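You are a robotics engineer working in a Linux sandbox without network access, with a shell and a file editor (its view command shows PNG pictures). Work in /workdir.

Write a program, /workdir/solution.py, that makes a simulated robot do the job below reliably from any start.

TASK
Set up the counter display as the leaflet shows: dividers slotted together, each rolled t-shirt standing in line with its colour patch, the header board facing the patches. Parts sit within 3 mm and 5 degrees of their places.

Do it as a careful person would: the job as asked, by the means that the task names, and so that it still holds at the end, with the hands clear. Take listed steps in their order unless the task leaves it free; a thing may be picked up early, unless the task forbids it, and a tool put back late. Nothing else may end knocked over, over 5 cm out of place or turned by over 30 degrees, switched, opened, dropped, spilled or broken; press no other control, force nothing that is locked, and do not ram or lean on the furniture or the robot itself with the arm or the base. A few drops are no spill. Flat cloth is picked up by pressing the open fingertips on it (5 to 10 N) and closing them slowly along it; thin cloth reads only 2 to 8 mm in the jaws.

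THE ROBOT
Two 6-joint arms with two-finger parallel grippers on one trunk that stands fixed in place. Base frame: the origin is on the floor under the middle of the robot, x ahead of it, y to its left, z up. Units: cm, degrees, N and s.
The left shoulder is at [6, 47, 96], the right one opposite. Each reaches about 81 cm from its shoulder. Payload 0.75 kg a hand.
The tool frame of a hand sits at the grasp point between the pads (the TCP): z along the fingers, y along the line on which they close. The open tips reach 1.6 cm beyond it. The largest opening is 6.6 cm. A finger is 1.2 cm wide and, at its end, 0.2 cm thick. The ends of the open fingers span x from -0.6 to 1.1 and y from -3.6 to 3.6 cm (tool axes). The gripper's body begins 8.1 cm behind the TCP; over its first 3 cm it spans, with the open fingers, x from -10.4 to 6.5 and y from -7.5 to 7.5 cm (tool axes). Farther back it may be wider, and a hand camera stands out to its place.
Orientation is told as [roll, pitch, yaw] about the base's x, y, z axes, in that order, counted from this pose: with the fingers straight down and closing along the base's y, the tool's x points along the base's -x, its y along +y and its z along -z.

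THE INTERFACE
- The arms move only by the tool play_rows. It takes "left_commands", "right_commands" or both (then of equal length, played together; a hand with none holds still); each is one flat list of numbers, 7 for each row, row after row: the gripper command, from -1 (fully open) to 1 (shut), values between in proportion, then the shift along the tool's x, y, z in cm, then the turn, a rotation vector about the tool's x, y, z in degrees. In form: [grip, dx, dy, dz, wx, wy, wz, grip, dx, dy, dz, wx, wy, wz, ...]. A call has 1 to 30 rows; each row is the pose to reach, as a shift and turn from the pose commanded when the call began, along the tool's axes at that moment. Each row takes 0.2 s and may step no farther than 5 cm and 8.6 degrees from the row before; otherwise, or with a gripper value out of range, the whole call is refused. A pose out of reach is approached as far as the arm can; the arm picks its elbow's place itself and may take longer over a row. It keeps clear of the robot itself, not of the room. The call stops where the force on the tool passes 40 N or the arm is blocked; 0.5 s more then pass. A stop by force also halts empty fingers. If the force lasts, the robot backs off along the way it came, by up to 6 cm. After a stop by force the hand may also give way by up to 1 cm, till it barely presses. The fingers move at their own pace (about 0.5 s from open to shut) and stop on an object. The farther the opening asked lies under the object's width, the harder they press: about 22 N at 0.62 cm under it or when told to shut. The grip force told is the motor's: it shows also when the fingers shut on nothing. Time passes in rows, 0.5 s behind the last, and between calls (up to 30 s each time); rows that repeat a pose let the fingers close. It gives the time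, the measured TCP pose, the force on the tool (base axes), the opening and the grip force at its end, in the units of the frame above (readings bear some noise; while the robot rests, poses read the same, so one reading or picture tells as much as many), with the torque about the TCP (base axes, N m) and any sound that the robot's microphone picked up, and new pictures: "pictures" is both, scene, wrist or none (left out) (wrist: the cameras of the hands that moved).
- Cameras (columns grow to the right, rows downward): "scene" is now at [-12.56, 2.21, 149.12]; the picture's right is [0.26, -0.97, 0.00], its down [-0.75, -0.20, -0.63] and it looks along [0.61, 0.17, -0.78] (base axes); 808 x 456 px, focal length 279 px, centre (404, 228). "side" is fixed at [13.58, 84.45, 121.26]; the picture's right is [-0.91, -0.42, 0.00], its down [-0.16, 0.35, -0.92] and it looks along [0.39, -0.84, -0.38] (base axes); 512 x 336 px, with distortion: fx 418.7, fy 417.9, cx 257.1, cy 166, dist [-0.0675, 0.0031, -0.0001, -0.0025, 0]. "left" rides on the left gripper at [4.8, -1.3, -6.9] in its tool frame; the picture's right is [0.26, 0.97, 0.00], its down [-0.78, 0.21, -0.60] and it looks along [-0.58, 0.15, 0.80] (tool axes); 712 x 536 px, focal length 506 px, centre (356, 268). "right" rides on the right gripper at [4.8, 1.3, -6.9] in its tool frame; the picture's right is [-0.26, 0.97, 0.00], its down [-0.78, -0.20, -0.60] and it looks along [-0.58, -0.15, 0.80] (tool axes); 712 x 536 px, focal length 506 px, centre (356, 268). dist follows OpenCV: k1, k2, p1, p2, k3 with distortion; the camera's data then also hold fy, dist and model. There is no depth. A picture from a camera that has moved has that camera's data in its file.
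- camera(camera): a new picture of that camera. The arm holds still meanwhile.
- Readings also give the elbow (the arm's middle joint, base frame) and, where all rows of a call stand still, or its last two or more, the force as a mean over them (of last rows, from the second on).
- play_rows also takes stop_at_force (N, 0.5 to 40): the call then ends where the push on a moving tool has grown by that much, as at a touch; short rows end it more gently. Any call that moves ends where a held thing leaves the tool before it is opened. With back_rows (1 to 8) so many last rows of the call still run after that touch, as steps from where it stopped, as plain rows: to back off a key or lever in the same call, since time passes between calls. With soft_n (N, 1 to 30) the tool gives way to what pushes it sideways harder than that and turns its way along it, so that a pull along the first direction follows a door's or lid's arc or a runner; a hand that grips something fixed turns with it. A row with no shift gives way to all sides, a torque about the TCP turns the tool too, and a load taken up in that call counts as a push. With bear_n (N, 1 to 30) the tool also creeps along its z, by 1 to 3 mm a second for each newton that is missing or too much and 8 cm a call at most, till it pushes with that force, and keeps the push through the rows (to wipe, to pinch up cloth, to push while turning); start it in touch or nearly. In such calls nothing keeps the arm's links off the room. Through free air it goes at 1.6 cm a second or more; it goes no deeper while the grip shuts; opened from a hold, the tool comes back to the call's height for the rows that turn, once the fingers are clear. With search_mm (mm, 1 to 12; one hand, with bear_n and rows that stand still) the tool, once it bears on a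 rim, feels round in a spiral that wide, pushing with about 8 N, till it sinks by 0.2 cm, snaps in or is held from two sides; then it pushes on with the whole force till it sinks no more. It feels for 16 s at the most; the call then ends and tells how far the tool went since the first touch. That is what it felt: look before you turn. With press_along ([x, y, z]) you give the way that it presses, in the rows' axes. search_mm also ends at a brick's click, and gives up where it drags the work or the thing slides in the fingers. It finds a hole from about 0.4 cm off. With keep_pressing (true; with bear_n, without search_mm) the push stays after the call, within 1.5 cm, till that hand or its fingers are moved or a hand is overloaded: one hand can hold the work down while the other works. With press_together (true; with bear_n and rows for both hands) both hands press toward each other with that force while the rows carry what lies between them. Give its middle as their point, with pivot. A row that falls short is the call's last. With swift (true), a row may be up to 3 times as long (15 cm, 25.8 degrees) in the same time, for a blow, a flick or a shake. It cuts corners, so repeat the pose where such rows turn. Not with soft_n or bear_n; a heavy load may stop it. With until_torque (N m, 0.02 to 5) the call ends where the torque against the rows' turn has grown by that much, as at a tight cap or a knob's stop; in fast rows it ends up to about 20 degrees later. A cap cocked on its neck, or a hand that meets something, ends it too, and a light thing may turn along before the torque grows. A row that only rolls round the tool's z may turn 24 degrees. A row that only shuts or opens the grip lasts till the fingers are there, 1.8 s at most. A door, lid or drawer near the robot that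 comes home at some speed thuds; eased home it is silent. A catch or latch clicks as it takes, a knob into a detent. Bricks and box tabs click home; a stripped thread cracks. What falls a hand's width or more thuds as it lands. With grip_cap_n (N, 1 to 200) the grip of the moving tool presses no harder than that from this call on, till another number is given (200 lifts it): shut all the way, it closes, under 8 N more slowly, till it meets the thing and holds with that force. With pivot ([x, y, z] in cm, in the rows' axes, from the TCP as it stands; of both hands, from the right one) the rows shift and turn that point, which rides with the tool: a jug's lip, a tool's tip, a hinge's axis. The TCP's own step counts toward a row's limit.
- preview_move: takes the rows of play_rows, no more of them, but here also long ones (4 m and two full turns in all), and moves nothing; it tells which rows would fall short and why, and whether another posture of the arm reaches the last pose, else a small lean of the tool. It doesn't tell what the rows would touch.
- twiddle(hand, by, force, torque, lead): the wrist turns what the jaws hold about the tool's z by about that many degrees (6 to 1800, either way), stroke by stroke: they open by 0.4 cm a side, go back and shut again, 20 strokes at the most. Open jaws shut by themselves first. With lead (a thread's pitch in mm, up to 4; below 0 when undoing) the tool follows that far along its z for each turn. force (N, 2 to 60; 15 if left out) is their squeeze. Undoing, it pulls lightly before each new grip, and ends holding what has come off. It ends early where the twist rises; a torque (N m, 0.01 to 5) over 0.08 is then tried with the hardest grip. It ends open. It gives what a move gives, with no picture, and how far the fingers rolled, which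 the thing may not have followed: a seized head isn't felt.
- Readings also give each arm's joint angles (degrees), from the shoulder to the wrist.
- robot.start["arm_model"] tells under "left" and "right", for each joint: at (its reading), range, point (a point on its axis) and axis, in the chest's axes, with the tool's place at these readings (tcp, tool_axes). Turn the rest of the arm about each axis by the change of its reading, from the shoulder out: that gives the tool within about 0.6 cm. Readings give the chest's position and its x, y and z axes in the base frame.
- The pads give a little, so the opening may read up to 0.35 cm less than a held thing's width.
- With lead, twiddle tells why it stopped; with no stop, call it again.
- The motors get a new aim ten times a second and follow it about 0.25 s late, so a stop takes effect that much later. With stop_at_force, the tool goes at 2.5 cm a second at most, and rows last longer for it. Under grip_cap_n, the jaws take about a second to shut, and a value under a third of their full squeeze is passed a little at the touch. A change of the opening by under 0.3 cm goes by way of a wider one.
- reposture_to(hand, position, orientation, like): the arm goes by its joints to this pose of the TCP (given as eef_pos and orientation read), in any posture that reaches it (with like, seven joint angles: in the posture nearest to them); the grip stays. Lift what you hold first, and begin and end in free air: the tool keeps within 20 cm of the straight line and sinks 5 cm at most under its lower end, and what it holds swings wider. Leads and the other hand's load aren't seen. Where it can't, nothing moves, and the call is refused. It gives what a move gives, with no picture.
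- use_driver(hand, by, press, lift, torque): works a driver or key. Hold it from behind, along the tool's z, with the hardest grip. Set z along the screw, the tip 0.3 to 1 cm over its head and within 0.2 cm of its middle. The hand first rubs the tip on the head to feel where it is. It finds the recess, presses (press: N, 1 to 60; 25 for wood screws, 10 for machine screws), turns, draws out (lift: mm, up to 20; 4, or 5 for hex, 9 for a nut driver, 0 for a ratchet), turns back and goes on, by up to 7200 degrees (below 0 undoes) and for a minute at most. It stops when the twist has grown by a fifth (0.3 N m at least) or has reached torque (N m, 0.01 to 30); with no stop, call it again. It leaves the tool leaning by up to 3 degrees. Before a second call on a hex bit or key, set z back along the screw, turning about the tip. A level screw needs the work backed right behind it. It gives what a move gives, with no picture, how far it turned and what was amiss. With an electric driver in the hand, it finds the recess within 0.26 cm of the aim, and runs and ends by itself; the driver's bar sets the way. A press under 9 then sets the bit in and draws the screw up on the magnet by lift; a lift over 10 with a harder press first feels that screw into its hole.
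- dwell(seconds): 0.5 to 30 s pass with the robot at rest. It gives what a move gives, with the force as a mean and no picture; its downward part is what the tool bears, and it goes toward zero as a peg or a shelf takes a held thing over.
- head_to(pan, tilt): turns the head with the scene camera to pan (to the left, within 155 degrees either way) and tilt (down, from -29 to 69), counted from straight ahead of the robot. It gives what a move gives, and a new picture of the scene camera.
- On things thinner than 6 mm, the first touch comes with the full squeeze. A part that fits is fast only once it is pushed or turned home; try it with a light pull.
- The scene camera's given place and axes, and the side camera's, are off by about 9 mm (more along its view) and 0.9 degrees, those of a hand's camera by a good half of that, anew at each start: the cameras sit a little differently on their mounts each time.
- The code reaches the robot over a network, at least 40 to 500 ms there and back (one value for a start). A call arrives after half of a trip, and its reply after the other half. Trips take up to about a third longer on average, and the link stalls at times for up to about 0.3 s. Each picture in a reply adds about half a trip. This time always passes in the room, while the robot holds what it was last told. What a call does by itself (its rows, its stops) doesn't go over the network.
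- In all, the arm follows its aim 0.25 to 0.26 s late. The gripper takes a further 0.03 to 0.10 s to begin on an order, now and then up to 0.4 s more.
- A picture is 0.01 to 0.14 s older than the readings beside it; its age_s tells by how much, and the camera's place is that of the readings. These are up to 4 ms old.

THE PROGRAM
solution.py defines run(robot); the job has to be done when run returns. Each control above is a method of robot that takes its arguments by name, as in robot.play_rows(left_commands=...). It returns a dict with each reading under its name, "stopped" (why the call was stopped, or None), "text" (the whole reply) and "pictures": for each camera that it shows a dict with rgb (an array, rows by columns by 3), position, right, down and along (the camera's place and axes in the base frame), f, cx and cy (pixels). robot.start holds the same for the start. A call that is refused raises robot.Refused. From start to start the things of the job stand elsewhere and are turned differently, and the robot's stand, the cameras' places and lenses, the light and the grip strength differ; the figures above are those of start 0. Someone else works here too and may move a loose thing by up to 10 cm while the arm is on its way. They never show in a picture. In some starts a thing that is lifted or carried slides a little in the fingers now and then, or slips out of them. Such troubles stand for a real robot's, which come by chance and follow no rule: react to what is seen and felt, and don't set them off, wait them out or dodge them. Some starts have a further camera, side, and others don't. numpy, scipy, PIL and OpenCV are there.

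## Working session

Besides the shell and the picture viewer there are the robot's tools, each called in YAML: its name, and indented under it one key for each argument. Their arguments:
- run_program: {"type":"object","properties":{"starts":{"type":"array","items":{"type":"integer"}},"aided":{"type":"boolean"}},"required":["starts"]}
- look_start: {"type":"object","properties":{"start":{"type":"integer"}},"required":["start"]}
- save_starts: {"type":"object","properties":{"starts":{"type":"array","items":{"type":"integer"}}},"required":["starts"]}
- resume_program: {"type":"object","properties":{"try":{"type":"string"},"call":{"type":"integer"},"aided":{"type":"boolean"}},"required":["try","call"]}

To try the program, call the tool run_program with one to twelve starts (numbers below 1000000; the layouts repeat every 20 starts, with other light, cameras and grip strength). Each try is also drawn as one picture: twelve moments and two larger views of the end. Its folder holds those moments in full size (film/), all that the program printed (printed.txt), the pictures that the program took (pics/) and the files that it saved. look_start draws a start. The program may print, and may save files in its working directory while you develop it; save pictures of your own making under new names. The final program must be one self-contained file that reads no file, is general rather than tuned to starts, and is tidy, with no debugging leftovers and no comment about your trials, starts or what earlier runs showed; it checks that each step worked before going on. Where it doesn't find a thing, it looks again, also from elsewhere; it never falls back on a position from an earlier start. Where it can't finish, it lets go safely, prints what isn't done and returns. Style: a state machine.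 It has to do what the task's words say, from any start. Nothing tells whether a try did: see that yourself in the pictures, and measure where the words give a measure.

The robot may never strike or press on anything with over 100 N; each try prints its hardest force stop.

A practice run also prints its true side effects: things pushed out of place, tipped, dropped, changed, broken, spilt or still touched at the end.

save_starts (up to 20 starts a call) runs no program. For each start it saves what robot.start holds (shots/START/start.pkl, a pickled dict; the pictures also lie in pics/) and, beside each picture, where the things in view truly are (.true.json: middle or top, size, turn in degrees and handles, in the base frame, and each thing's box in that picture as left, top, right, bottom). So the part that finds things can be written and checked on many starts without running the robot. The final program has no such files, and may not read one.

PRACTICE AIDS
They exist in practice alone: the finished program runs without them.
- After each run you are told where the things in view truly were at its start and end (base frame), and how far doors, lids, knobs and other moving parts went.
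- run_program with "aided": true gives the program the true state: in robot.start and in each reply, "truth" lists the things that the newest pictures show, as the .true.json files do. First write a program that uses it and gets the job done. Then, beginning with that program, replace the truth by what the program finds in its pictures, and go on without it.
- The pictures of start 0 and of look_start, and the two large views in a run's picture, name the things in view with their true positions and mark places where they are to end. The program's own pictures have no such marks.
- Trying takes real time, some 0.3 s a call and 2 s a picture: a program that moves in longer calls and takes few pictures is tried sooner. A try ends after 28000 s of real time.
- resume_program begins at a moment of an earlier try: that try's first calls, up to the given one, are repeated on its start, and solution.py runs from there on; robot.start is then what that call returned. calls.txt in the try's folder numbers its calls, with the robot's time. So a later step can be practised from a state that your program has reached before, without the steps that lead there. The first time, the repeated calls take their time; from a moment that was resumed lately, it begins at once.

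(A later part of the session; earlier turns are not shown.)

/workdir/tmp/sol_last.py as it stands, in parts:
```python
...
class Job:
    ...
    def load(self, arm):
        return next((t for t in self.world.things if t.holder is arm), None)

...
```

run_program:
  starts: [2,6,7,8]

```text
start 2: the program ran to its end; ended at 764 s after 174 calls; force stops 0; side effects: none; picture: runs/011_start2/film.png
truly, at the start (base frame, cm): long divider middle [43.7, 33.0, 78.0], turned -90.0 degrees; long divider middle [59.3, 33.0, 78.0], turned -90.0 degrees; short divider middle [38.5, 33.0, 78.0], turned -90.0 degrees; short divider middle [48.9, 33.0, 78.0], turned -90.0 degrees; short divider middle [54.1, 33.0, 78.0], turned -90.0 degrees; header board middle [64.5, 33.0, 83.4], turned -90.0 degrees; rolled pink t-shirt middle [61.5, -29.1, 79.7], turned -115.0 degrees; rolled pink t-shirt middle [61.5, -13.5, 79.7], turned -90.0 degrees; rolled pink t-shirt middle [61.5, -21.3, 79.7], turned -65.0 degrees; rolled yellow t-shirt middle [61.5, -36.9, 79.7], turned -40.0 degrees; rolled yellow t-shirt middle [41.5, -13.5, 79.7], turned -140.0 degrees; rolled yellow t-shirt middle [51.5, -29.1, 79.7], turned -115.0 degrees; rolled green t-shirt middle [41.5, -36.9, 79.7], turned -90.0 degrees; rolled green t-shirt middle [41.5, -29.1, 79.7], turned -65.0 degrees; rolled green t-shirt middle [51.5, -36.9, 79.7], turned -40.0 degrees; rolled blue t-shirt middle [41.5, -21.3, 79.7], turned -140.0 degrees
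truly, at the end (base frame, cm): long divider middle [43.7, 33.1, 78.0], turned -90.0 degrees; long divider middle [59.3, 32.9, 78.0], turned -90.0 degrees; short divider middle [38.5, 32.9, 78.8], turned -89.0 degrees; short divider middle [48.9, 32.9, 78.0], turned -90.0 degrees; short divider middle [54.1, 33.0, 78.0], turned -90.0 degrees; header board middle [72.4, 33.1, 75.6], turned -90.0 degrees; rolled pink t-shirt middle [69.9, -28.2, 76.9], turned 39.0 degrees; rolled pink t-shirt middle [61.2, -13.5, 79.7], turned -90.0 degrees; rolled pink t-shirt middle [61.7, -21.5, 79.7], turned -61.0 degrees; rolled yellow t-shirt middle [61.5, -37.1, 79.7], turned -40.0 degrees; rolled yellow t-shirt middle [41.6, -13.6, 79.7], turned -140.0 degrees; rolled yellow t-shirt middle [51.2, -29.0, 79.7], turned -115.0 degrees; rolled green t-shirt middle [41.5, -36.9, 79.7], turned -90.0 degrees; rolled green t-shirt middle [41.5, -29.1, 79.7], turned -65.0 degrees; rolled green t-shirt middle [57.2, -23.6, 77.4], turned 0.0 degrees; rolled blue t-shirt middle [41.5, -21.3, 79.7], turned -140.0 degrees
long divider [44. 33.] DROP at row 3 [-2.46 0.17 -5.40]
long divider [60. 33.] DROP at row 2 [-3.39 0.11 -3.48]
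short divider [39. 33.] DROP at row 1 [-0.47 0.14 -2.43]
short divider [49. 33.] DROP at row 1 [-1.09 0.31 -2.55]
short divider [55. 33.] DROP at row 1 [-1.60 0.20 -2.32]
t-shirt [ 62. -29.] DROP at row 8 [-1.64 2.62 -9.32]
t-shirt [ 62. -21.] DROP at row 3 [-1.47 -0.24 -7.75]
t-shirt [ 62. -14.] DROP at row 3 [-4.29 -0.37 -5.01]
t-shirt [ 42. -14.] DROP at row 0 [-1.35 0.07 -1.32]
t-shirt [ 62. -37.] DROP at row 2 [-3.43 -0.40 -4.45]
t-shirt [ 52. -29.] DROP at row 4 [-4.36 -0.21 -8.12]
t-shirt [ 52. -37.] DROP at row 13 [-17.66 2.63 1.97]
header board [65. 33.] DROP at row 4 [-5.96 -1.26 -3.20]
calls 161 done 0 cpu 243

start 6: the program ran to its end; ended at 741 s after 186 calls; force stops 1, the hardest at 40 N; side effects: none; picture: runs/011_start6/film.png
truly, at the start (base frame, cm): long divider middle [43.7, 33.0, 78.0], turned -90.0 degrees; long divider middle [59.3, 33.0, 78.0], turned -90.0 degrees; short divider middle [38.5, 33.0, 78.0], turned -90.0 degrees; short divider middle [48.9, 33.0, 78.0], turned -90.0 degrees; short divider middle [54.1, 33.0, 78.0], turned -90.0 degrees; header board middle [64.5, 33.0, 83.4], turned -90.0 degrees; rolled pink t-shirt middle [61.5, -29.1, 79.7], turned -115.0 degrees; rolled pink t-shirt middle [61.5, -13.5, 79.7], turned -90.0 degrees; rolled pink t-shirt middle [61.5, -21.3, 79.7], turned -65.0 degrees; rolled yellow t-shirt middle [61.5, -36.9, 79.7], turned -40.0 degrees; rolled yellow t-shirt middle [41.5, -13.5, 79.7], turned -140.0 degrees; rolled yellow t-shirt middle [51.5, -29.1, 79.7], turned -115.0 degrees; rolled green t-shirt middle [41.5, -36.9, 79.7], turned -90.0 degrees; rolled green t-shirt middle [41.5, -29.1, 79.7], turned -65.0 degrees; rolled green t-shirt middle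 [51.5, -36.9, 79.7], turned -40.0 degrees; rolled blue t-shirt middle [41.5, -21.3, 79.7], turned -140.0 degrees
truly, at the end (base frame, cm): long divider middle [43.7, 33.1, 78.0], turned -90.0 degrees; long divider middle [59.3, 33.0, 78.0], turned -90.0 degrees; short divider middle [38.5, 33.0, 78.0], turned -90.0 degrees; short divider middle [48.9, 32.9, 78.0], turned -90.0 degrees; short divider middle [54.2, 33.0, 78.0], turned -90.0 degrees; header board middle [64.5, 33.0, 83.4], turned -90.0 degrees; rolled pink t-shirt middle [61.0, -29.1, 79.7], turned -114.0 degrees; rolled pink t-shirt middle [61.5, -13.6, 79.7], turned -90.0 degrees; rolled pink t-shirt middle [61.1, -21.6, 79.7], turned -65.0 degrees; rolled yellow t-shirt middle [61.5, -36.9, 79.7], turned -40.0 degrees; rolled yellow t-shirt middle [41.8, -13.2, 79.7], turned -140.0 degrees; rolled yellow t-shirt middle [51.6, -29.2, 79.7], turned -115.0 degrees; rolled green t-shirt middle [41.5, -36.9, 79.7], turned -90.0 degrees; rolled green t-shirt middle [41.5, -29.1, 79.7], turned -65.0 degrees; rolled green t-shirt middle [51.5, -36.8, 79.7], turned -40.0 degrees; rolled blue t-shirt middle [41.5, -21.3, 79.7], turned -140.0 degrees
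long divider [43. 33.] DROP at row 2 [-2.00 0.64 -3.96]
long divider [58. 33.] DROP at row 3 [-4.86 0.38 -4.96]
short divider [48. 33.] DROP at row 0 [-0.42 0.66 -1.19]
short divider [53. 33.] DROP at row 1 [-1.23 0.66 -2.80]
short divider [37. 33.] DROP at row 1 [-1.51 0.44 -2.13]
t-shirt [ 61. -29.] DROP at row 5 [-1.19 -0.37 -8.42]
t-shirt [ 61. -21.] DROP at row 3 [-1.52 -0.34 -7.51]
t-shirt [ 61. -13.] DROP at row 4 [-4.61 -0.64 -5.61]
t-shirt [ 41. -13.] DROP at row 1 [-2.16 -0.34 -2.95]
t-shirt [ 61. -37.] DROP at row 1 [-2.16 -0.34 -2.95]
t-shirt [ 51. -29.] DROP at row 0 [-0.51 -0.30 -1.02]
t-shirt [ 51. -37.] DROP at row 1 [-1.71 -0.41 -2.42]
header board [64. 33.] DROP at row 1 [-1.71 -0.41 -2.42]
calls 174 done 0 cpu 254

start 7: the program ran to its end; ended at 550 s after 95 calls; force stops 0; side effects: none; picture: runs/011_start7/film.png
truly, at the start (base frame, cm): long divider middle [43.7, 33.0, 78.0], turned -90.0 degrees; long divider middle [59.3, 33.0, 78.0], turned -90.0 degrees; short divider middle [38.5, 33.0, 78.0], turned -90.0 degrees; short divider middle [48.9, 33.0, 78.0], turned -90.0 degrees; short divider middle [54.1, 33.0, 78.0], turned -90.0 degrees; header board middle [64.5, 33.0, 83.4], turned -90.0 degrees; rolled pink t-shirt middle [61.5, -29.1, 79.7], turned -115.0 degrees; rolled pink t-shirt middle [61.5, -13.5, 79.7], turned -90.0 degrees; rolled pink t-shirt middle [61.5, -21.3, 79.7], turned -65.0 degrees; rolled yellow t-shirt middle [61.5, -36.9, 79.7], turned -40.0 degrees; rolled yellow t-shirt middle [41.5, -13.5, 79.7], turned -140.0 degrees; rolled yellow t-shirt middle [51.5, -29.1, 79.7], turned -115.0 degrees; rolled green t-shirt middle [41.5, -36.9, 79.7], turned -90.0 degrees; rolled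 green t-shirt middle [41.5, -29.1, 79.7], turned -65.0 degrees; rolled green t-shirt middle [51.5, -36.9, 79.7], turned -40.0 degrees; rolled blue t-shirt middle [41.5, -21.3, 79.7], turned -140.0 degrees
truly, at the end (base frame, cm): long divider middle [46.1, 33.0, 77.1], turned -90.0 degrees; long divider middle [59.3, 33.1, 78.0], turned -90.0 degrees; short divider middle [38.5, 33.0, 78.0], turned -90.0 degrees; short divider middle [49.1, 33.0, 78.0], turned -90.0 degrees; short divider middle [54.1, 33.0, 78.0], turned -90.0 degrees; header board middle [64.5, 33.0, 83.4], turned -90.0 degrees; rolled pink t-shirt middle [61.5, -29.1, 79.7], turned -115.0 degrees; rolled pink t-shirt middle [61.5, -13.5, 79.7], turned -90.0 degrees; rolled pink t-shirt middle [61.5, -21.3, 79.7], turned -65.0 degrees; rolled yellow t-shirt middle [61.5, -36.9, 79.7], turned -40.0 degrees; rolled yellow t-shirt middle [41.5, -13.5, 79.7], turned -140.0 degrees; rolled yellow t-shirt middle [51.5, -29.1, 79.7], turned -115.0 degrees; rolled green t-shirt middle [41.5, -36.9, 79.7], turned -90.0 degrees; rolled green t-shirt middle [41.5, -29.1, 79.7], turned -65.0 degrees; rolled green t-shirt middle [51.5, -36.9, 79.7], turned -40.0 degrees; rolled blue t-shirt middle [41.5, -21.3, 79.7], turned -140.0 degrees
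long divider [44. 33.] DROP at row 3 [-2.50 0.03 -5.26]
long divider [60. 33.] DROP at row 3 [-4.87 0.28 -4.76]
Not done: long divider at (2.4, 0.0) in the tray
Not done: long divider at (-2.9, 0.0) in the tray
Not done: short divider at (-0.2, 5.3) in the tray
Not done: short divider at (-0.2, 0.0) in the tray
Not done: short divider at (-0.2, -5.3) in the tray
Not done: t-shirt at (5.1, 7.9) in the tray
Not done: t-shirt at (-0.2, 7.9) in the tray
Not done: t-shirt at (-5.5, 7.9) in the tray
Not done: t-shirt at (5.1, 2.6) in the tray
Not done: t-shirt at (-0.2, 2.6) in the tray
Not done: t-shirt at (-5.5, 2.6) in the tray
Not done: t-shirt at (5.1, -2.6) in the tray
Not done: t-shirt at (-0.2, -2.6) in the tray
Not done: t-shirt at (-5.5, -2.6) in the tray
Not done: t-shirt at (5.1, -7.9) in the tray
Not done: t-shirt at (-0.2, -7.9) in the tray
Not done: t-shirt at (-5.5, -7.9) in the tray
Not done: header board at (7.8, 0.0) in the tray
calls 93 done 0 cpu 251

start 8: the program ran to its end; ended at 694 s after 173 calls; force stops 0; side effects: none; picture: runs/011_start8/film.png
truly, at the start (base frame, cm): long divider middle [43.7, 33.0, 78.0], turned -90.0 degrees; long divider middle [59.3, 33.0, 78.0], turned -90.0 degrees; short divider middle [38.5, 33.0, 78.0], turned -90.0 degrees; short divider middle [48.9, 33.0, 78.0], turned -90.0 degrees; short divider middle [54.1, 33.0, 78.0], turned -90.0 degrees; header board middle [64.5, 33.0, 83.4], turned -90.0 degrees; rolled pink t-shirt middle [61.5, -29.1, 79.7], turned -115.0 degrees; rolled pink t-shirt middle [61.5, -13.5, 79.7], turned -90.0 degrees; rolled pink t-shirt middle [61.5, -21.3, 79.7], turned -65.0 degrees; rolled yellow t-shirt middle [61.5, -36.9, 79.7], turned -40.0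 degrees; rolled yellow t-shirt middle [41.5, -13.5, 79.7], turned -140.0 degrees; rolled yellow t-shirt middle [51.5, -29.1, 79.7], turned -115.0 degrees; rolled green t-shirt middle [41.5, -36.9, 79.7], turned -90.0 degrees; rolled green t-shirt middle [41.5, -29.1, 79.7], turned -65.0 degrees; rolled green t-shirt middle [51.5, -36.9, 79.7], turned -40.0 degrees; rolled blue t-shirt middle [41.5, -21.3, 79.7], turned -140.0 degrees
truly, at the end (base frame, cm): long divider middle [44.3, 30.7, 79.4], turned -90.0 degrees; long divider middle [59.3, 33.0, 78.0], turned -90.0 degrees; short divider middle [38.4, 33.2, 78.8], turned -92.0 degrees; short divider middle [48.9, 33.1, 78.0], turned -90.0 degrees; short divider middle [54.1, 32.9, 78.0], turned -90.0 degrees; header board middle [67.2, 32.9, 83.8], turned -90.0 degrees; rolled pink t-shirt middle [60.2, -29.6, 79.7], turned -115.0 degrees; rolled pink t-shirt middle [60.9, -13.6, 79.7], turned -90.0 degrees; rolled pink t-shirt middle [61.0, -21.5, 79.7], turned -65.0 degrees; rolled yellow t-shirt middle [61.5, -36.9, 79.7], turned -40.0 degrees; rolled yellow t-shirt middle [41.6, -13.5, 79.7], turned -140.0 degrees; rolled yellow t-shirt middle [51.4, -29.0, 79.7], turned -115.0 degrees; rolled green t-shirt middle [41.5, -36.9, 79.7], turned -90.0 degrees; rolled green t-shirt middle [41.5, -29.1, 79.7], turned -65.0 degrees; rolled green t-shirt middle [51.5, -36.7, 79.7], turned -40.0 degrees; rolled blue t-shirt middle [41.5, -21.3, 79.7], turned -140.0 degrees
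long divider [44. 33.] DROP at row 8 [-6.41 1.80 -3.64]
long divider [60. 33.] DROP at row 0 [-1.00 0.29 -1.08]
short divider [49. 33.] DROP at row 0 [-0.11 0.26 -1.28]
short divider [39. 33.] DROP at row 1 [-0.98 0.22 -2.34]
short divider [54. 34.] DROP at row 1 [-1.43 0.29 -2.23]
t-shirt [ 62. -29.] DROP at row 6 [0.09 0.97 -9.56]
t-shirt [ 62. -21.] DROP at row 3 [-1.25 -0.23 -7.50]
t-shirt [ 62. -13.] DROP at row 1 [-1.86 -0.03 -2.40]
t-shirt [ 42. -13.] DROP at row 4 [-4.57 0.73 -6.01]
t-shirt [ 63. -36.] DROP at row 2 [-3.32 -0.15 -4.22]
t-shirt [ 52. -29.] DROP at row 0 [-0.90 -0.18 -1.19]
t-shirt [ 53. -37.] DROP at row 3 [-4.49 0.06 -5.58]
header board [65. 34.] DROP at row 3 [-4.49 0.06 -5.58]
calls 161 done 0 cpu 244
```

```bash
cd /workdir; grep -B7 -A5 "STOPPED stopped" runs/011_start6/trace.txt | cut -c1-250; python - <<'EOF'
import pickle,numpy as np
np.set_printoptions(precision=2,suppress=True,linewidth=200)
st,log=pickle.load(open('runs/011_start6/log.pkl','rb'))
for i,(n,k,r) in enumerate(log):
    if r.get('stopped') and 'purpose' not in r['stopped']:
        print(i+1,n,list(k)); print(r['text'][:900]); print(log[i-1][2]['text'][:700])
EOF
grep -n -i "force\|stop" runs/011_start6/calls.txt | head -5; ls runs/011_start8/ov | tail -24 | tr '\n' ' '; ls runs/011_start7/ov | tail -22 | tr '\n' ' '; ls runs/011_start2/ov | tail -22 | tr '\n' ' '
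```

```text
 92 == plan left t-1 [40.63 -13.42 75.35] -> [55.67 6.79 75.92] cost 3.36 tilt 32 grip [-0.33 0.00 7.39] yaw [-60.00 -9.82] str [58.56 54.54] q 60 41 3 43; 48 63 -22 40;
 94  look 94 l cam 0.03 tr:0.99/126 t-1:0.98/61 [-0.01 -0.03 -0.01 -0.05 0.02 0.00] 0.4s
 95   settle [0.09 0.14 -0.40 0.18 0.11 -0.08] [-0.16 0.23 0.24 0.19 -0.26 -0.33] [1.00 1.00 -1.00 1.00 1.00 -0.34]
 97 DROP at row 1 [-2.16 -0.34 -2.95]
 98 STOPPED dropped on purpose
 98 SETBACK it found no way there; nothing moved
100 == plan right t-1 [60.73 -36.80 75.26] -> [50.37 6.77 75.92] cost 4.75 tilt 36 grip [-0.40 0.00 7.37] yaw [70.00 50.18] str [51.15 58.09] q 44 76 38 55; 59 44 -4 40;
102 STOPPED stopped in row 9 (right hand): the arm was blocked (hand on the other arm); the commanded pose is now the measured one
103 SETBACK stopped in row 9 (right hand): the arm was blocked (hand on the other arm); the commanded pose is now the measured one
105 == plan right t-1 [50.69 -29.00 75.30] -> [45.07 6.75 75.92] cost 4.11 tilt 28 grip [-0.25 0.00 8.21] yaw [70.00 60.18] str [43.18 57.60] q 28 100 33 41; 56 47 1 49;
108  look 108 r cam 0.01 tr:0.90/228 t-1:1.00/60 [-0.00 0.01 -0.00 0.10 0.05 -0.00] 0.3s
109   settle [-0.14 -0.20 -0.14 -0.17 0.22 -0.28] [-0.14 -0.09 0.41 -0.13 -0.16 0.17] [1.00 1.00 -1.00 1.00 -1.00 -1.00]
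110   settle [0.09 0.07 0.07 0.02 -0.29 0.09] [0.07 -0.03 -0.08 0.05 -0.15 -0.14] [-1.00 -1.00 1.00 -1.00 -1.00 1.00]
--
130 SETBACK a part is not where it was
136  look 136 l cam 0.02  0.2s
138  look 138 l cam 0.00 t-2:0.15/60 t-3:0.23/26 t-2:0.08/72 0.3s
138  look 138 l cam 0.00 tr:0.57/75 t-2:0.15/60 t-3:0.23/26 t-2:0.08/72 0.2s
140  look 140 l cam 0.01 tr:0.69/65 t-2:0.21/61 t-3:0.21/29 t-2:0.08/72 0.4s
142  look 142 l cam 0.03 t-3:0.04/23 [0.05 -0.01 0.00 0.00 -0.00 0.00] 0.3s
144  look 144 l cam 0.00 t-3:0.47/17 t-3:0.41/46 0.2s
145 STOPPED stopped in row 4 (left hand): the force on the tool passed its limit at 40 N (the readings are from after the stop); the commanded pose is now the measured one
146 SETBACK stopped in row 4 (left hand): the force on the tool passed its limit at 40 N (the readings are from after the stop); the commanded pose is now the measured one
151  look 151 l cam 0.01 tr:0.15/658 0.4s
151  look 151 l cam 0.01 tr:0.90/112 [-0.06 -0.01 0.00 -0.00 -0.00 0.16] 0.2s
152  look 152 l cam 0.01 tr:0.90/504 0.3s
153  look 153 l cam 0.01 tr:0.96/738 0.2s
102 play_rows ['right_commands', 'pictures']
time_s: 485.4
left_eef_pos: [32.12, -13.84, 93.35]
left_orientation: [-5.4, -38.3, -73.3]
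left_contact_force: [0.8, -1.9, 0.2]
left_torque: [0.04, -0.01, -0.01]
left_width: 6.6
left_grip_force: 0.1
left_joint angles: [63.3, 42.7, 0.0, 57.0, 16.7, 44.5, -20.2]
left_elbow: [17.09, 24.9, 114.01]
right_eef_pos: [32.63, -14.87, 102.26]
right_orientation: [-1.4, -27.2, 70.5]
right_contact_force: [1.4, 2.4, 0.9]
right_torque: [-0.02, -0.03, -0.02]
right_width: 6.56
right_grip_force: 0.2
right_joint angles: [45.7, -4.2, 0.0, 106.4, 12.3, 52.9, -29.8]
right_elbow: [8.58, -44.3, 126.4]
right joints allow a turn about the tool's z of: [200.0, -140.0]
chest position: [0.0, 0.0, 95.98]
chest axes: [[1.0, 0.0, 0.0], [0.0, 1.0, -0.0001], [0.0, 0.0001, 1.0]]
head pan, tilt: [0.1, 50.1]
stops so far: 1
stopped in row 9 (right hand): the arm was blocked (hand on the other arm); the commanded pose is now t
time_s: 482.9
left_eef_pos: [34.66, -12.65, 92.66]
left_orientation: [-6.2, -37.4, -69.8]
left_contact_force: [17.8, -6.3, -0.7]
left_torque: [0.1, 2.1, 0.54]
left_width: 6.6
left_grip_force: 0.0
left_joint angles: [60.9, 43.4, 0.0, 56.7, 16.6, 44.9, -19.2]
left_elbow: [18.09, 25.19, 113.71]
left hand out of reach, approached as far as the arm can: row 1 (row 1: the arm would meet the other arm; short by 1.8 cm and 5.0 degrees)
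right_eef_pos: [28.76, -11.87, 102.53]
right_orientation: [-3.5, -25.1, 57.1]
right_contact_force: [-14.1, 0.9, 1.4]
right_torque: [-0.07, -0.6, -0.45]
right_width: 6.3
right_grip_force: 0.1
right_joint angles: [59.2, -3.7, 0.0, 104.8, -5.4, 54.1, 5.1]
right_elbow: [8
145 play_rows ['left_commands', 'pictures']
time_s: 598.1
left_eef_pos: [41.7, -0.45, 83.3]
left_orientation: [-5.8, 0.4, -32.9]
left_contact_force: [4.1, -4.2, 1.8]
left_torque: [0.13, -0.05, 0.04]
left_width: 6.6
left_grip_force: 0.0
left_joint angles: [51.1, 60.1, 0.0, 34.9, 5.7, 83.7, 17.6]
left_elbow: [24.19, 24.39, 105.81]
left hand out of reach, approached as far as the arm can: row 3 (row 3: joint 2 at its end (1 is at the shoulder); short by 3.0 cm and 0.0 degrees)
right_eef_pos: [34.75, -17.03, 102.52]
right_orientation: [-5.3, -27.0, 58.9]
right_contact_force: [1.2, 0.7, 0.3]
right_torque: [-0.05, 0.01, -0.01]
right_width: 6.6
right_grip_force: 0.0
right_joint angles: [45.9, -5.6, 0.0, 107.5, 0.8, 50.7, -12.1]
right_elbow: [8.09, -44.9, 126.4]
left joints allow a turn about the tool's z of: [190.0, -150.0]
chest position: [0.0, 0.0, 95.98]
chest axes: [[1.0, 0.0, 0.0001], [0.0, 1.0, 0.0], [-0.0001, 0.0, 1.0]]
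head pan, 
time_s: 596.3
left_eef_pos: [40.42, 1.45, 83.86]
left_orientation: [-5.3, 2.6, -34.0]
left_contact_force: [3.6, -5.2, -0.5]
left_torque: [0.07, -0.02, 0.01]
left_width: 6.6
left_grip_force: 0.0
left_joint angles: [50.9, 54.1, 0.0, 45.5, 5.9, 81.3, 16.0]
left_elbow: [23.5, 25.42, 108.81]
right_eef_pos: [34.77, -17.04, 102.53]
right_orientation: [-5.3, -27.0, 58.8]
right_contact_force: [-0.3, 0.5, 0.0]
right_torque: [-0.03, -0.04, -0.02]
right_width: 6.6
right_grip_force: 0.0
right_joint angles: [45.9, -5.6, 0.0, 107.5, 0.8, 50.7, -12.1]
right_elbow: [8.09, -44.9, 126.4]
left joints allow a turn about the tool's z of: [190.0, -160.0]
chest position: [0.0, 0.0, 95.98]
chest axes: [[1.0, 0.0, 0.
102.jpg 110.jpg 118.jpg 128.jpg 137.jpg 138.jpg 139.jpg 141.jpg 142.jpg 143.jpg 144.jpg 145.jpg 147.jpg 148.jpg 150.jpg 151.jpg 152.jpg 153.jpg 154.jpg 155.jpg 156.jpg 157.jpg 159.jpg 160.jpg 067.jpg 068.jpg 070.jpg 071.jpg 072.jpg 073.jpg 074.jpg 075.jpg 076.jpg 077.jpg 079.jpg 080.jpg 082.jpg 083.jpg 084.jpg 085.jpg 086.jpg 087.jpg 088.jpg 089.jpg 091.jpg 092.jpg 117.jpg 127.jpg 137.jpg 138.jpg 139.jpg 141.jpg 142.jpg 143.jpg 144.jpg 145.jpg 147.jpg 148.jpg 150.jpg 151.jpg 152.jpg 153.jpg 154.jpg 155.jpg 156.jpg 157.jpg 159.jpg 160.jpg 
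```

```bash
cd /workdir && cat build.sh && wc -l src/*.py && ls runs | tail -20 && cat src/a_geometry.py src/b_arm.py
```

```text
#!/bin/bash
# build.sh [extra python line]
cd /workdir
{ cat src/[a-y]_*.py; echo; echo "STATES = [n for n in 'find_tray survey choose reach grasp carry align insert seat release finish search recover inspect put_back report'.split() if hasattr(Job, n)]"; cat src/z_debug.py; echo "$1"; } > ${OUT:-solution.py}
python -m py_compile ${OUT:-solution.py}
  270 src/a_geometry.py
  170 src/b_arm.py
  390 src/c_vision.py
  131 src/d_motion.py
  212 src/e_plan.py
   86 src/f_scout.py
  404 src/g_job.py
  107 src/z_debug.py
 1770 total
009_start28
009_start29
009_start30
009_start31
009_start32
009_start33
009_start34
009_start35
010_start36
010_start37
010_start38
010_start39
010_start41
010_start42
010_start43
010_start44
011_start2
011_start6
011_start7
011_start8
"""Sets up the counter display: dividers, rolled t-shirts and header board.

The parts are found by matching their edges in the pictures.  The same matches
calibrate both arms and their cameras, so that the program works in true poses.
A state machine (class Job) then moves one part at a time and checks each step.
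Units are cm and, unless a name or a call says degrees, radians.
"""
from collections import Counter
from functools import lru_cache, partial
from itertools import combinations, product

import cv2
import numpy as np
from scipy.linalg import block_diag
from scipy.spatial import ConvexHull
from scipy.spatial.transform import Rotation

X, Y, Z = np.eye(3)


# ---------------------------------------------------------------- poses

def pose(position=(0, 0, 0), rotation=np.eye(3)):
    T = np.eye(4)
    T[:3, :3], T[:3, 3] = rotation, position
    return T


def inv(T):
    return pose(-T[:3, :3].T @ T[:3, 3], T[:3, :3].T)


def apply(T, points):
    return np.asarray(points) @ T[:3, :3].T + T[:3, 3]


def rotate(vector):
    return cv2.Rodrigues(np.asarray(vector, float))[0]


def turn(axis, degrees):
    return pose(rotation=rotate(axis * np.radians(degrees)))


def step(d):
    """The pose for a shift d[:3] and a rotation vector d[3:]."""
    return pose(d[:3], rotate(d[3:]))


def gap(A, B):
    """Shift and rotation vector from B to A, along the outer axes."""
    turned = Rotation.from_matrix(A[:3, :3] @ B[:3, :3].T).as_rotvec()
    return np.r_[A[:3, 3] - B[:3, 3], turned]


def raised(T, height):
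    return pose(height * Z) @ T


def adjoint(T):
    """Turns a small step in the frame T into the same motion in the outer frame."""
    R = T[:3, :3]
    return np.block([[R, np.cross(T[:3, 3], R.T).T], [np.zeros((3, 3)), R]])


def spread(shift, degrees):
    """Covariance of a pose from its standard deviations."""
    return np.diag(np.r_[np.ones(3) * shift, np.ones(3) * np.radians(degrees)] ** 2)


def root(covariance):
    values, vectors = np.linalg.eigh(covariance)
    keep = values > 1e-12
    return vectors[:, keep] * np.sqrt(values[keep])


def norm(vectors):
    return np.linalg.norm(vectors, axis=-1)


def bearing(vector):
    return np.degrees(np.arctan2(vector[1], vector[0]))


def wrap(degrees):
    return (degrees + 180) % 360 - 180


# ---------------------------------------------------------------- shapes
# A part's frame lies in the middle of its foot, z up, x from its front to its back.

TRAY_X, TRAY_Y, TRAY_HEIGHT, TRAY_FLOOR = 8.675, 11.355, 6.17, 0.6
PITCH, GRID_X, HEADER_X = 5.3, -0.2, 7.81
PATCH_Z = 2.40, 4.18
BOARD = 0.3
ROLL_RADIUS, ROLL_HEIGHT = 2.2, 9.0
OPEN, TIP = 6.6, 1.57
PADS = np.array([0.3, 0, 1.1])  # where the fingers pinch, in the tool frame


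class Shape:
    """Convex solids that hide and obstruct, and straight edges that a camera can see."""

    def __init__(self, length=0.0, height=0.0):
        self.length, self.height = length, height
        self.solids, self.corners = [], np.zeros((0, 3))
        self.skin = np.zeros((0, 3))
        self.edges = np.zeros((0, 4, 3))

    def solid(self, corners):
        corners = np.array(corners, float)
        planes = np.unique(ConvexHull(corners).equations.round(5), axis=0)
        touches = np.abs(corners @ planes[:, :3].T + planes[:, 3]) < 1e-3
        ridges = [np.linspace(corners[i], corners[j], int(norm(corners[i] - corners[j]) / 0.5) + 2)
                  for i, j in combinations(range(len(corners)), 2) if (touches[i] & touches[j]).sum() > 1]
        self.solids.append(planes)
        self.corners = np.vstack([self.corners, corners])
        self.skin = np.vstack([self.skin, *ridges])

    def box(self, xs, ys, zs):
        self.solid(list(product(xs, ys, zs)))

    def edge(self, a, b, *faces):
        """An edge from a to b that shows where one of its faces (their normals) does."""
        a, b = np.array(a, float), np.array(b, float)
        count = int(norm(b - a) / 0.4 + 0.3)
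        along = (b - a) / norm(b - a)
        samples = [[a + (b - a) * (i + 0.5) / count, along, faces[0], faces[-1]] for i in range(count)]
        self.edges = np.concatenate([self.edges, np.reshape(samples, (-1, 4, 3))])

    def outline(self, eye):
        """Points and directions of the edges that face an eye."""
        sight = eye - self.edges[:, 0]
        facing = np.einsum('nfi,ni->nf', self.edges[:, 2:], sight).max(1) > 0.03 * norm(sight)
        return self.edges[facing, 0], self.edges[facing, 1]

    def hides(self, eye, points, margin=-0.01):
        hidden = np.zeros(len(points), bool)
        for planes in self.solids:
            room = margin - planes[:, 3] - planes[:, :3] @ eye
            rate = (points - eye) @ planes[:, :3].T
            reach = room / np.where(rate == 0, 1e-9, rate)
            enter, leave = np.where(rate < 0, reach, 0).max(1), np.where(rate >= 0, reach, 1).min(1)
            hidden |= enter < np.minimum(leave, 1)
        return hidden

    def distance(self, points):
        return np.min([(points @ planes[:, :3].T + planes[:, 3]).max(1) for planes in self.solids], axis=0)


class Roll(Shape):
    """A rolled t-shirt: a cylinder with rounded rims, seen by its silhouette."""
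    RIM = 0.3

    def __init__(self):
        super().__init__(2 * ROLL_RADIUS, ROLL_HEIGHT)
        angles = np.arange(48) * np.pi / 24
        self.ring = np.c_[np.cos(angles), np.sin(angles), 0 * angles]
        self.solid([u * (ROLL_RADIUS - 0.08) + z * Z for u in self.ring[::3] for z in (0.12, ROLL_HEIGHT - 0.12)])

    def outline(self, eye):
        points, directions = [], []
        if norm(eye[:2]) > ROLL_RADIUS:
            heights = np.arange(0.6, ROLL_HEIGHT - 0.5, 0.3)
            for side in (-1, 1):
                angle = np.arctan2(eye[1], eye[0]) + side * np.arccos(ROLL_RADIUS / norm(eye[:2]))
                points.append(ROLL_RADIUS * np.array([np.cos(angle), np.sin(angle), 0]) + np.outer(heights, Z))
                directions.append(np.tile(Z, (len(heights), 1)))
        for z, outward in ((self.RIM, -Z), (ROLL_HEIGHT - self.RIM, Z)):
            core = self.ring * (ROLL_RADIUS - self.RIM) + z * Z
            across, along = ((eye - core) * self.ring).sum(1), (eye - core) @ outward
            normal = np.abs(along)[:, None] * self.ring + np.outer(np.abs(across), outward)
            grazed = across * along < 0
            points.append((core + self.RIM * normal / norm(normal)[:, None])[grazed])
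            directions.append(np.cross(Z, self.ring)[grazed])
        return np.vstack(points), np.vstack(directions)

    def distance(self, points):
        return np.maximum(norm(points[:, :2]) - ROLL_RADIUS, np.abs(points[:, 2] - ROLL_HEIGHT / 2) - ROLL_HEIGHT / 2)


def board_shape(length, height, notches=(), notches_up=False, top_corner=0.23):
    shape, half = Shape(length, height), length / 2
    near, far = (top_corner, 0.38) if notches_up else (0.38, top_corner)
    rim = [(-half, near), (near - half, 0)]
    for y in notches:
        rim += [(y - 0.51, 0), (y - 0.19, 0.32), (y - 0.19, 2.87), (y + 0.19, 2.87), (y + 0.19, 0.32), (y + 0.51, 0)]
    rim += [(half - near, 0), (half, near), (half, height - far), (half - far, height),
            (far - half, height), (-half, height - far)]
    rim = np.array([(0, y, height - z if notches_up else z) for y, z in rim], float)[::-1 if notches_up else 1]
    for a, b in zip(rim, np.roll(rim, -1, axis=0)):
        for face in (X, -X):
            shape.edge(a + face * BOARD / 2, b + face * BOARD / 2, face, np.cross(b - a, X) / norm(b - a))
    shape.box((-BOARD / 2, BOARD / 2), (-half, half), (0, height))
    return shape


def tray_shape():
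    shape = Shape(2 * TRAY_Y, TRAY_HEIGHT)
    top, inner_x, inner_y, pad_y = TRAY_HEIGHT, 8.0, 10.87, 10.45
    shape.box((-TRAY_X, TRAY_X), (-TRAY_Y, TRAY_Y), (0, TRAY_FLOOR))
    grooves = [GRID_X - PITCH / 2, GRID_X + PITCH / 2]
    pads = np.reshape([-inner_x] + [x + d for x in grooves for d in (-0.185, 0.185)] + [HEADER_X - 0.185], (3, 2))
    for s in (-1, 1):
        shape.box((s * inner_x, s * TRAY_X), (-TRAY_Y, TRAY_Y), (0, top))
        shape.box((-TRAY_X, TRAY_X), (s * pad_y, s * TRAY_Y), (0, top))
        for z, face in ((0, []), (top, [Z])):
            shape.edge((s * TRAY_X, -TRAY_Y, z), (s * TRAY_X, TRAY_Y, z), s * X, *face)
            shape.edge((-TRAY_X, s * TRAY_Y, z), (TRAY_X, s * TRAY_Y, z), s * Y, *face)
        shape.edge((s * inner_x, -pad_y, top), (s * inner_x, pad_y, top), -s * X, Z)
        shape.edge((s * inner_x, -pad_y, TRAY_FLOOR), (s * inner_x, pad_y, TRAY_FLOOR), -s * X)
        for k in (-1, 1):
            shape.edge((k * TRAY_X, s * TRAY_Y, 0), (k * TRAY_X, s * TRAY_Y, top), k * X, s * Y)
        for a, b in pads:
            shape.edge((a + 0.3, s * pad_y, top), (b - 0.3, s * pad_y, top), Z, -s * Y)
            shape.edge((a + 0.3, s * inner_y, top), (b - 0.3, s * inner_y, top), Z)
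        for x in pads.ravel()[1:]:
            shape.edge((x, s * pad_y, TRAY_FLOOR), (x, s * pad_y, top - 0.3), -s * Y)
    prints = [(-10.63, 10.63, 1.78, 4.81)] + [(y - 2, y + 2, *PATCH_Z) for y in COLUMNS]
    for y0, y1, z0, z1 in prints:
        frame = [(-TRAY_X - 0.01, y, z) for y, z in ((y0, z0), (y1, z0), (y1, z1), (y0, z1), (y0, z0))]
        for a, b in zip(frame, frame[1:]):
            shape.edge(a, b, -X)
    return shape


@lru_cache(maxsize=None)
def finger_shape(width):
    """Both fingers, in the tool frame."""
    shape = Shape()
    for s in (-1, 1):
        def at(xs, ys, zs):
            return [(x, s * (y + width / 2), z) for x, y, z in product(xs, ys, zs)]
        waist = at((-1.77, 1.76), (0.45, 2.19), [-3])
        shape.solid(waist + at((-0.15, 0.82), (0, 0.2), [TIP]))
        shape.solid(waist + at((-2.7, 2.9), (0.45, 2.5), (-5.5, -8.1)))
    return shape


def finger_edges():
    """The edges of the open fingers that their own camera sees."""
    shape = Shape()
    for s in (-1, 1):
        def at(x, y, z):
            return x, s * (y + OPEN / 2), z
        shape.edge(at(0.70, 0, TIP), at(-0.07, 0, TIP), -s * Y)
        shape.edge(at(-0.146, -0.006, 1.557), at(-1.772, 0.446, -3), -s * Y)
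        shape.edge(at(0.831, 0.191, 1.583), at(1.5, 1.633, -1.728), X)
    return shape


def wrist_shape(side):
    """The gripper's body, its cameras and the wrist, in the tool frame."""
    shape = Shape()
    shape.box((-1.8, 1.6), (-7.5, 7.5), (-9.9, -7.3))
    shape.box((-3.2, 3.2), (-3.0, 3.0), (-22.0, -9.9))
    shape.box((-10.6, -2.6), (-2.4, 2.4), (-14.0, -9.5))
    shape.box((2.6, 7.0), (-side * 2.9, side * 0.3), (-10.5, -6.3))
    return shape


COLUMNS = PITCH * np.array([1.5, 0.5, -0.5, -1.5])
SHAPES = {
    'tray': tray_shape(),
    'long divider': board_shape(21.58, 5.6, (-PITCH, 0, PITCH), notches_up=True),
    'short divider': board_shape(15.5, 5.6, (-PITCH / 2, PITCH / 2)),
    'header board': board_shape(21.58, 16.5, top_corner=0.67),
    't-shirt': Roll(),
    'fingers': finger_edges(),
}


# ---------------------------------------------------------------- what is uncertain

class Frame:
    """An uncertain pose; corrections are small steps along its own axes."""

    def __init__(self, T=np.eye(4)):
        self.T = T

    def correct(self, d):
        self.T = self.T @ step(d)


class Offsets:
    """By how much an arm's joints truly stand off their readings."""

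    def __init__(self):
        self.angles = np.zeros(6)

    def correct(self, d):
        self.angles = self.angles + d


class Belief:
    """One covariance over all uncertain items, six numbers each."""

    def __init__(self):
        self.items, self.P = [], np.zeros((0, 0))

    def reset(self, item, covariance):
        if item not in self.items:
            item.columns = slice(len(self.P), len(self.P) + 6)
            self.items.append(item)
            self.P = np.pad(self.P, (0, 6))
        self.P[item.columns] = self.P[:, item.columns] = 0
        self.widen(item, covariance)

    def widen(self, item, covariance):
        self.P[item.columns, item.columns] += covariance

    def correct(self, d):
        for item in self.items:
            item.correct(d[item.columns])

    def snapshot(self):
        return self.P.copy(), [dict(vars(item)) for item in self.items]

    def restore(self, snapshot):
        self.P = snapshot[0].copy()
        for item, values in zip(self.items, snapshot[1]):
            vars(item).update(values)

    def motion(self, item, effect):
        """Spreads an item's 6 x 6 effect over the columns of all items."""
        full = np.zeros((6, len(self.P)))
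        full[:, item.columns] = effect
        return full


# ---------------------------------------------------------------- arms

JOINTS = [0, 1, 3, 4, 5, 6]
FINGERS_DOWN = np.diag([-1.0, 1.0, -1.0])
WRIST = np.array([0, 0, -20.0])
REACH = 60.4  # from the shoulder to the wrist
# For each joint: the range in which it is used, and the narrower one that is preferred.
USED = np.radians([(-165, 165), (-90, 69), (20, 160), (-85, 85), (22, 120), (-170, 170)])
LIKED = np.radians([(-150, 150), (-70, 65), (52, 140), (-55, 55), (42, 105), (-150, 150)])


def leaning(yaw, tilt, roll=0):
    """A tool rotation whose fingers lean by tilt towards the bearing yaw (degrees)."""
    return turn(Z, yaw) @ turn(Y, -tilt) @ turn(X, roll) @ pose(rotation=FINGERS_DOWN)


def jacobian(tool, axes, points):
    return np.vstack([np.cross(axes, tool[:3, 3] - points).T, axes.T])


def camera_pose(picture):
    axes = np.c_[picture['right'], picture['down'], picture['along']]
    return pose(picture['position'], Rotation.from_matrix(axes).as_matrix())


class Arm:
    """Kinematics and calibration of one arm.  q are the joint angles as they are read."""

    def __init__(self, name, start):
        model, chest = start['arm_model'][name], np.array(start['chest position'])
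        self.name, self.side = name, 1 if name == 'left' else -1
        self.zero = np.radians(model['at'])[JOINTS]
        self.limits = np.radians(model['range'])[JOINTS]
        self.axes = np.array(model['axis'])[JOINTS]
        self.axes /= norm(self.axes)[:, None]
        self.points = np.array(model['point'])[JOINTS] + chest
        self.flange = pose(model['tcp'] + chest, Rotation.from_matrix(np.transpose(model['tool_axes'])).as_matrix())
        self.shoulder = self.points[1]
        self.body = wrist_shape(self.side)
        self.base, self.offsets, self.jitter = Frame(pose(self.shoulder)), Offsets(), Frame()
        self.mount = Frame(inv(self.told_pose(start)) @ camera_pose(start['pictures'][name]))
        self.read(start)

    def doubt(self, belief, shift):
        belief.reset(self.base, spread(shift, [0.6, 0.6, 2]))
        belief.reset(self.offsets, np.diag(np.radians([1.5, 1, 1, 3, 3, 3]) ** 2))
        belief.reset(self.mount, spread([0.5, 0.5, 1.1], 0.5))
        belief.reset(self.jitter, spread(0, 0))

    def told_pose(self, reply):
        rotation = Rotation.from_euler('xyz', reply[self.name + '_orientation'], degrees=True).as_matrix()
        return pose(reply[self.name + '_eef_pos'], rotation @ FINGERS_DOWN)

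    def read(self, reply):
        """Takes the joint angles that agree best with both the rounded angles and the told pose."""
        q = np.radians(reply[self.name + '_joint angles'])[JOINTS]
        at, axes, points = self.chain(q)
        weights = np.repeat([0.04, 1.0], 3)
        J = weights[:, None] * jacobian(at, axes, points)
        self.q = q + np.linalg.solve(J.T @ J + np.eye(6), J.T @ (weights * gap(self.told_pose(reply), at)))
        self.width = reply[self.name + '_width']

    def chain(self, q):
        """The tool pose of the flawless arm, and its joints' axes and points."""
        T, axes, points = np.eye(4), np.zeros((6, 3)), np.zeros((6, 3))
        for j in range(6):
            axes[j], points[j] = T[:3, :3] @ self.axes[j], apply(T, self.points[j])
            R = rotate(axes[j] * (q[j] - self.zero[j]))
            T = pose(points[j] - R @ points[j], R) @ T
        return T @ self.flange, axes, points

    def solve(self, T, q):
        """Joint angles near q that bring the flawless arm to T."""
        for _ in range(40):
            at, axes, points = self.chain(q)
            miss = gap(T, at)
            if np.abs(miss).max() < 1e-4:
                break
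            change = np.linalg.lstsq(jacobian(at, axes, points), miss, rcond=1e-6)[0]
            q = np.clip(q + change / max(1, np.abs(change).max() / 0.3), *self.limits.T)
        return q

    def stand(self):
        return self.base.T @ pose(-self.shoulder)

    def tool(self, q=None):
        """Where the tool truly is at the readings q."""
        q = self.q if q is None else q
        return self.stand() @ self.chain(q + self.offsets.angles)[0] @ self.jitter.T

    def angles(self, T, q):
        """The readings near q at which the tool truly is at T."""
        return self.solve(inv(self.stand()) @ T, q + self.offsets.angles) - self.offsets.angles

    def stretch(self, T):
        """How far the wrist is from the shoulder with the tool at T."""
        return norm(apply(T, WRIST) - self.base.T[:3, 3])

    def strain(self, T):
        """A cost that grows as the joints leave their preferred ranges for T; infinite if they can't go there."""
        q = self.angles(T, self.zero)
        excess = ((q[:, None] - LIKED) / (USED - LIKED)).max(1).clip(0)
        return 4 * excess @ excess if excess.max() < 1 and norm(gap(T, self.tool(q))) < 0.01 else np.inf

    def motion(self, belief, q):
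        """How the true tool moves with each correction of the belief."""
        _, axes, points = self.chain(q + self.offsets.angles)
        joints = adjoint(self.stand()) @ np.vstack([np.cross(points, axes).T, axes.T])
        return (belief.motion(self.base, adjoint(self.base.T)) + belief.motion(self.offsets, joints)
                + belief.motion(self.jitter, adjoint(self.tool(q))))
```

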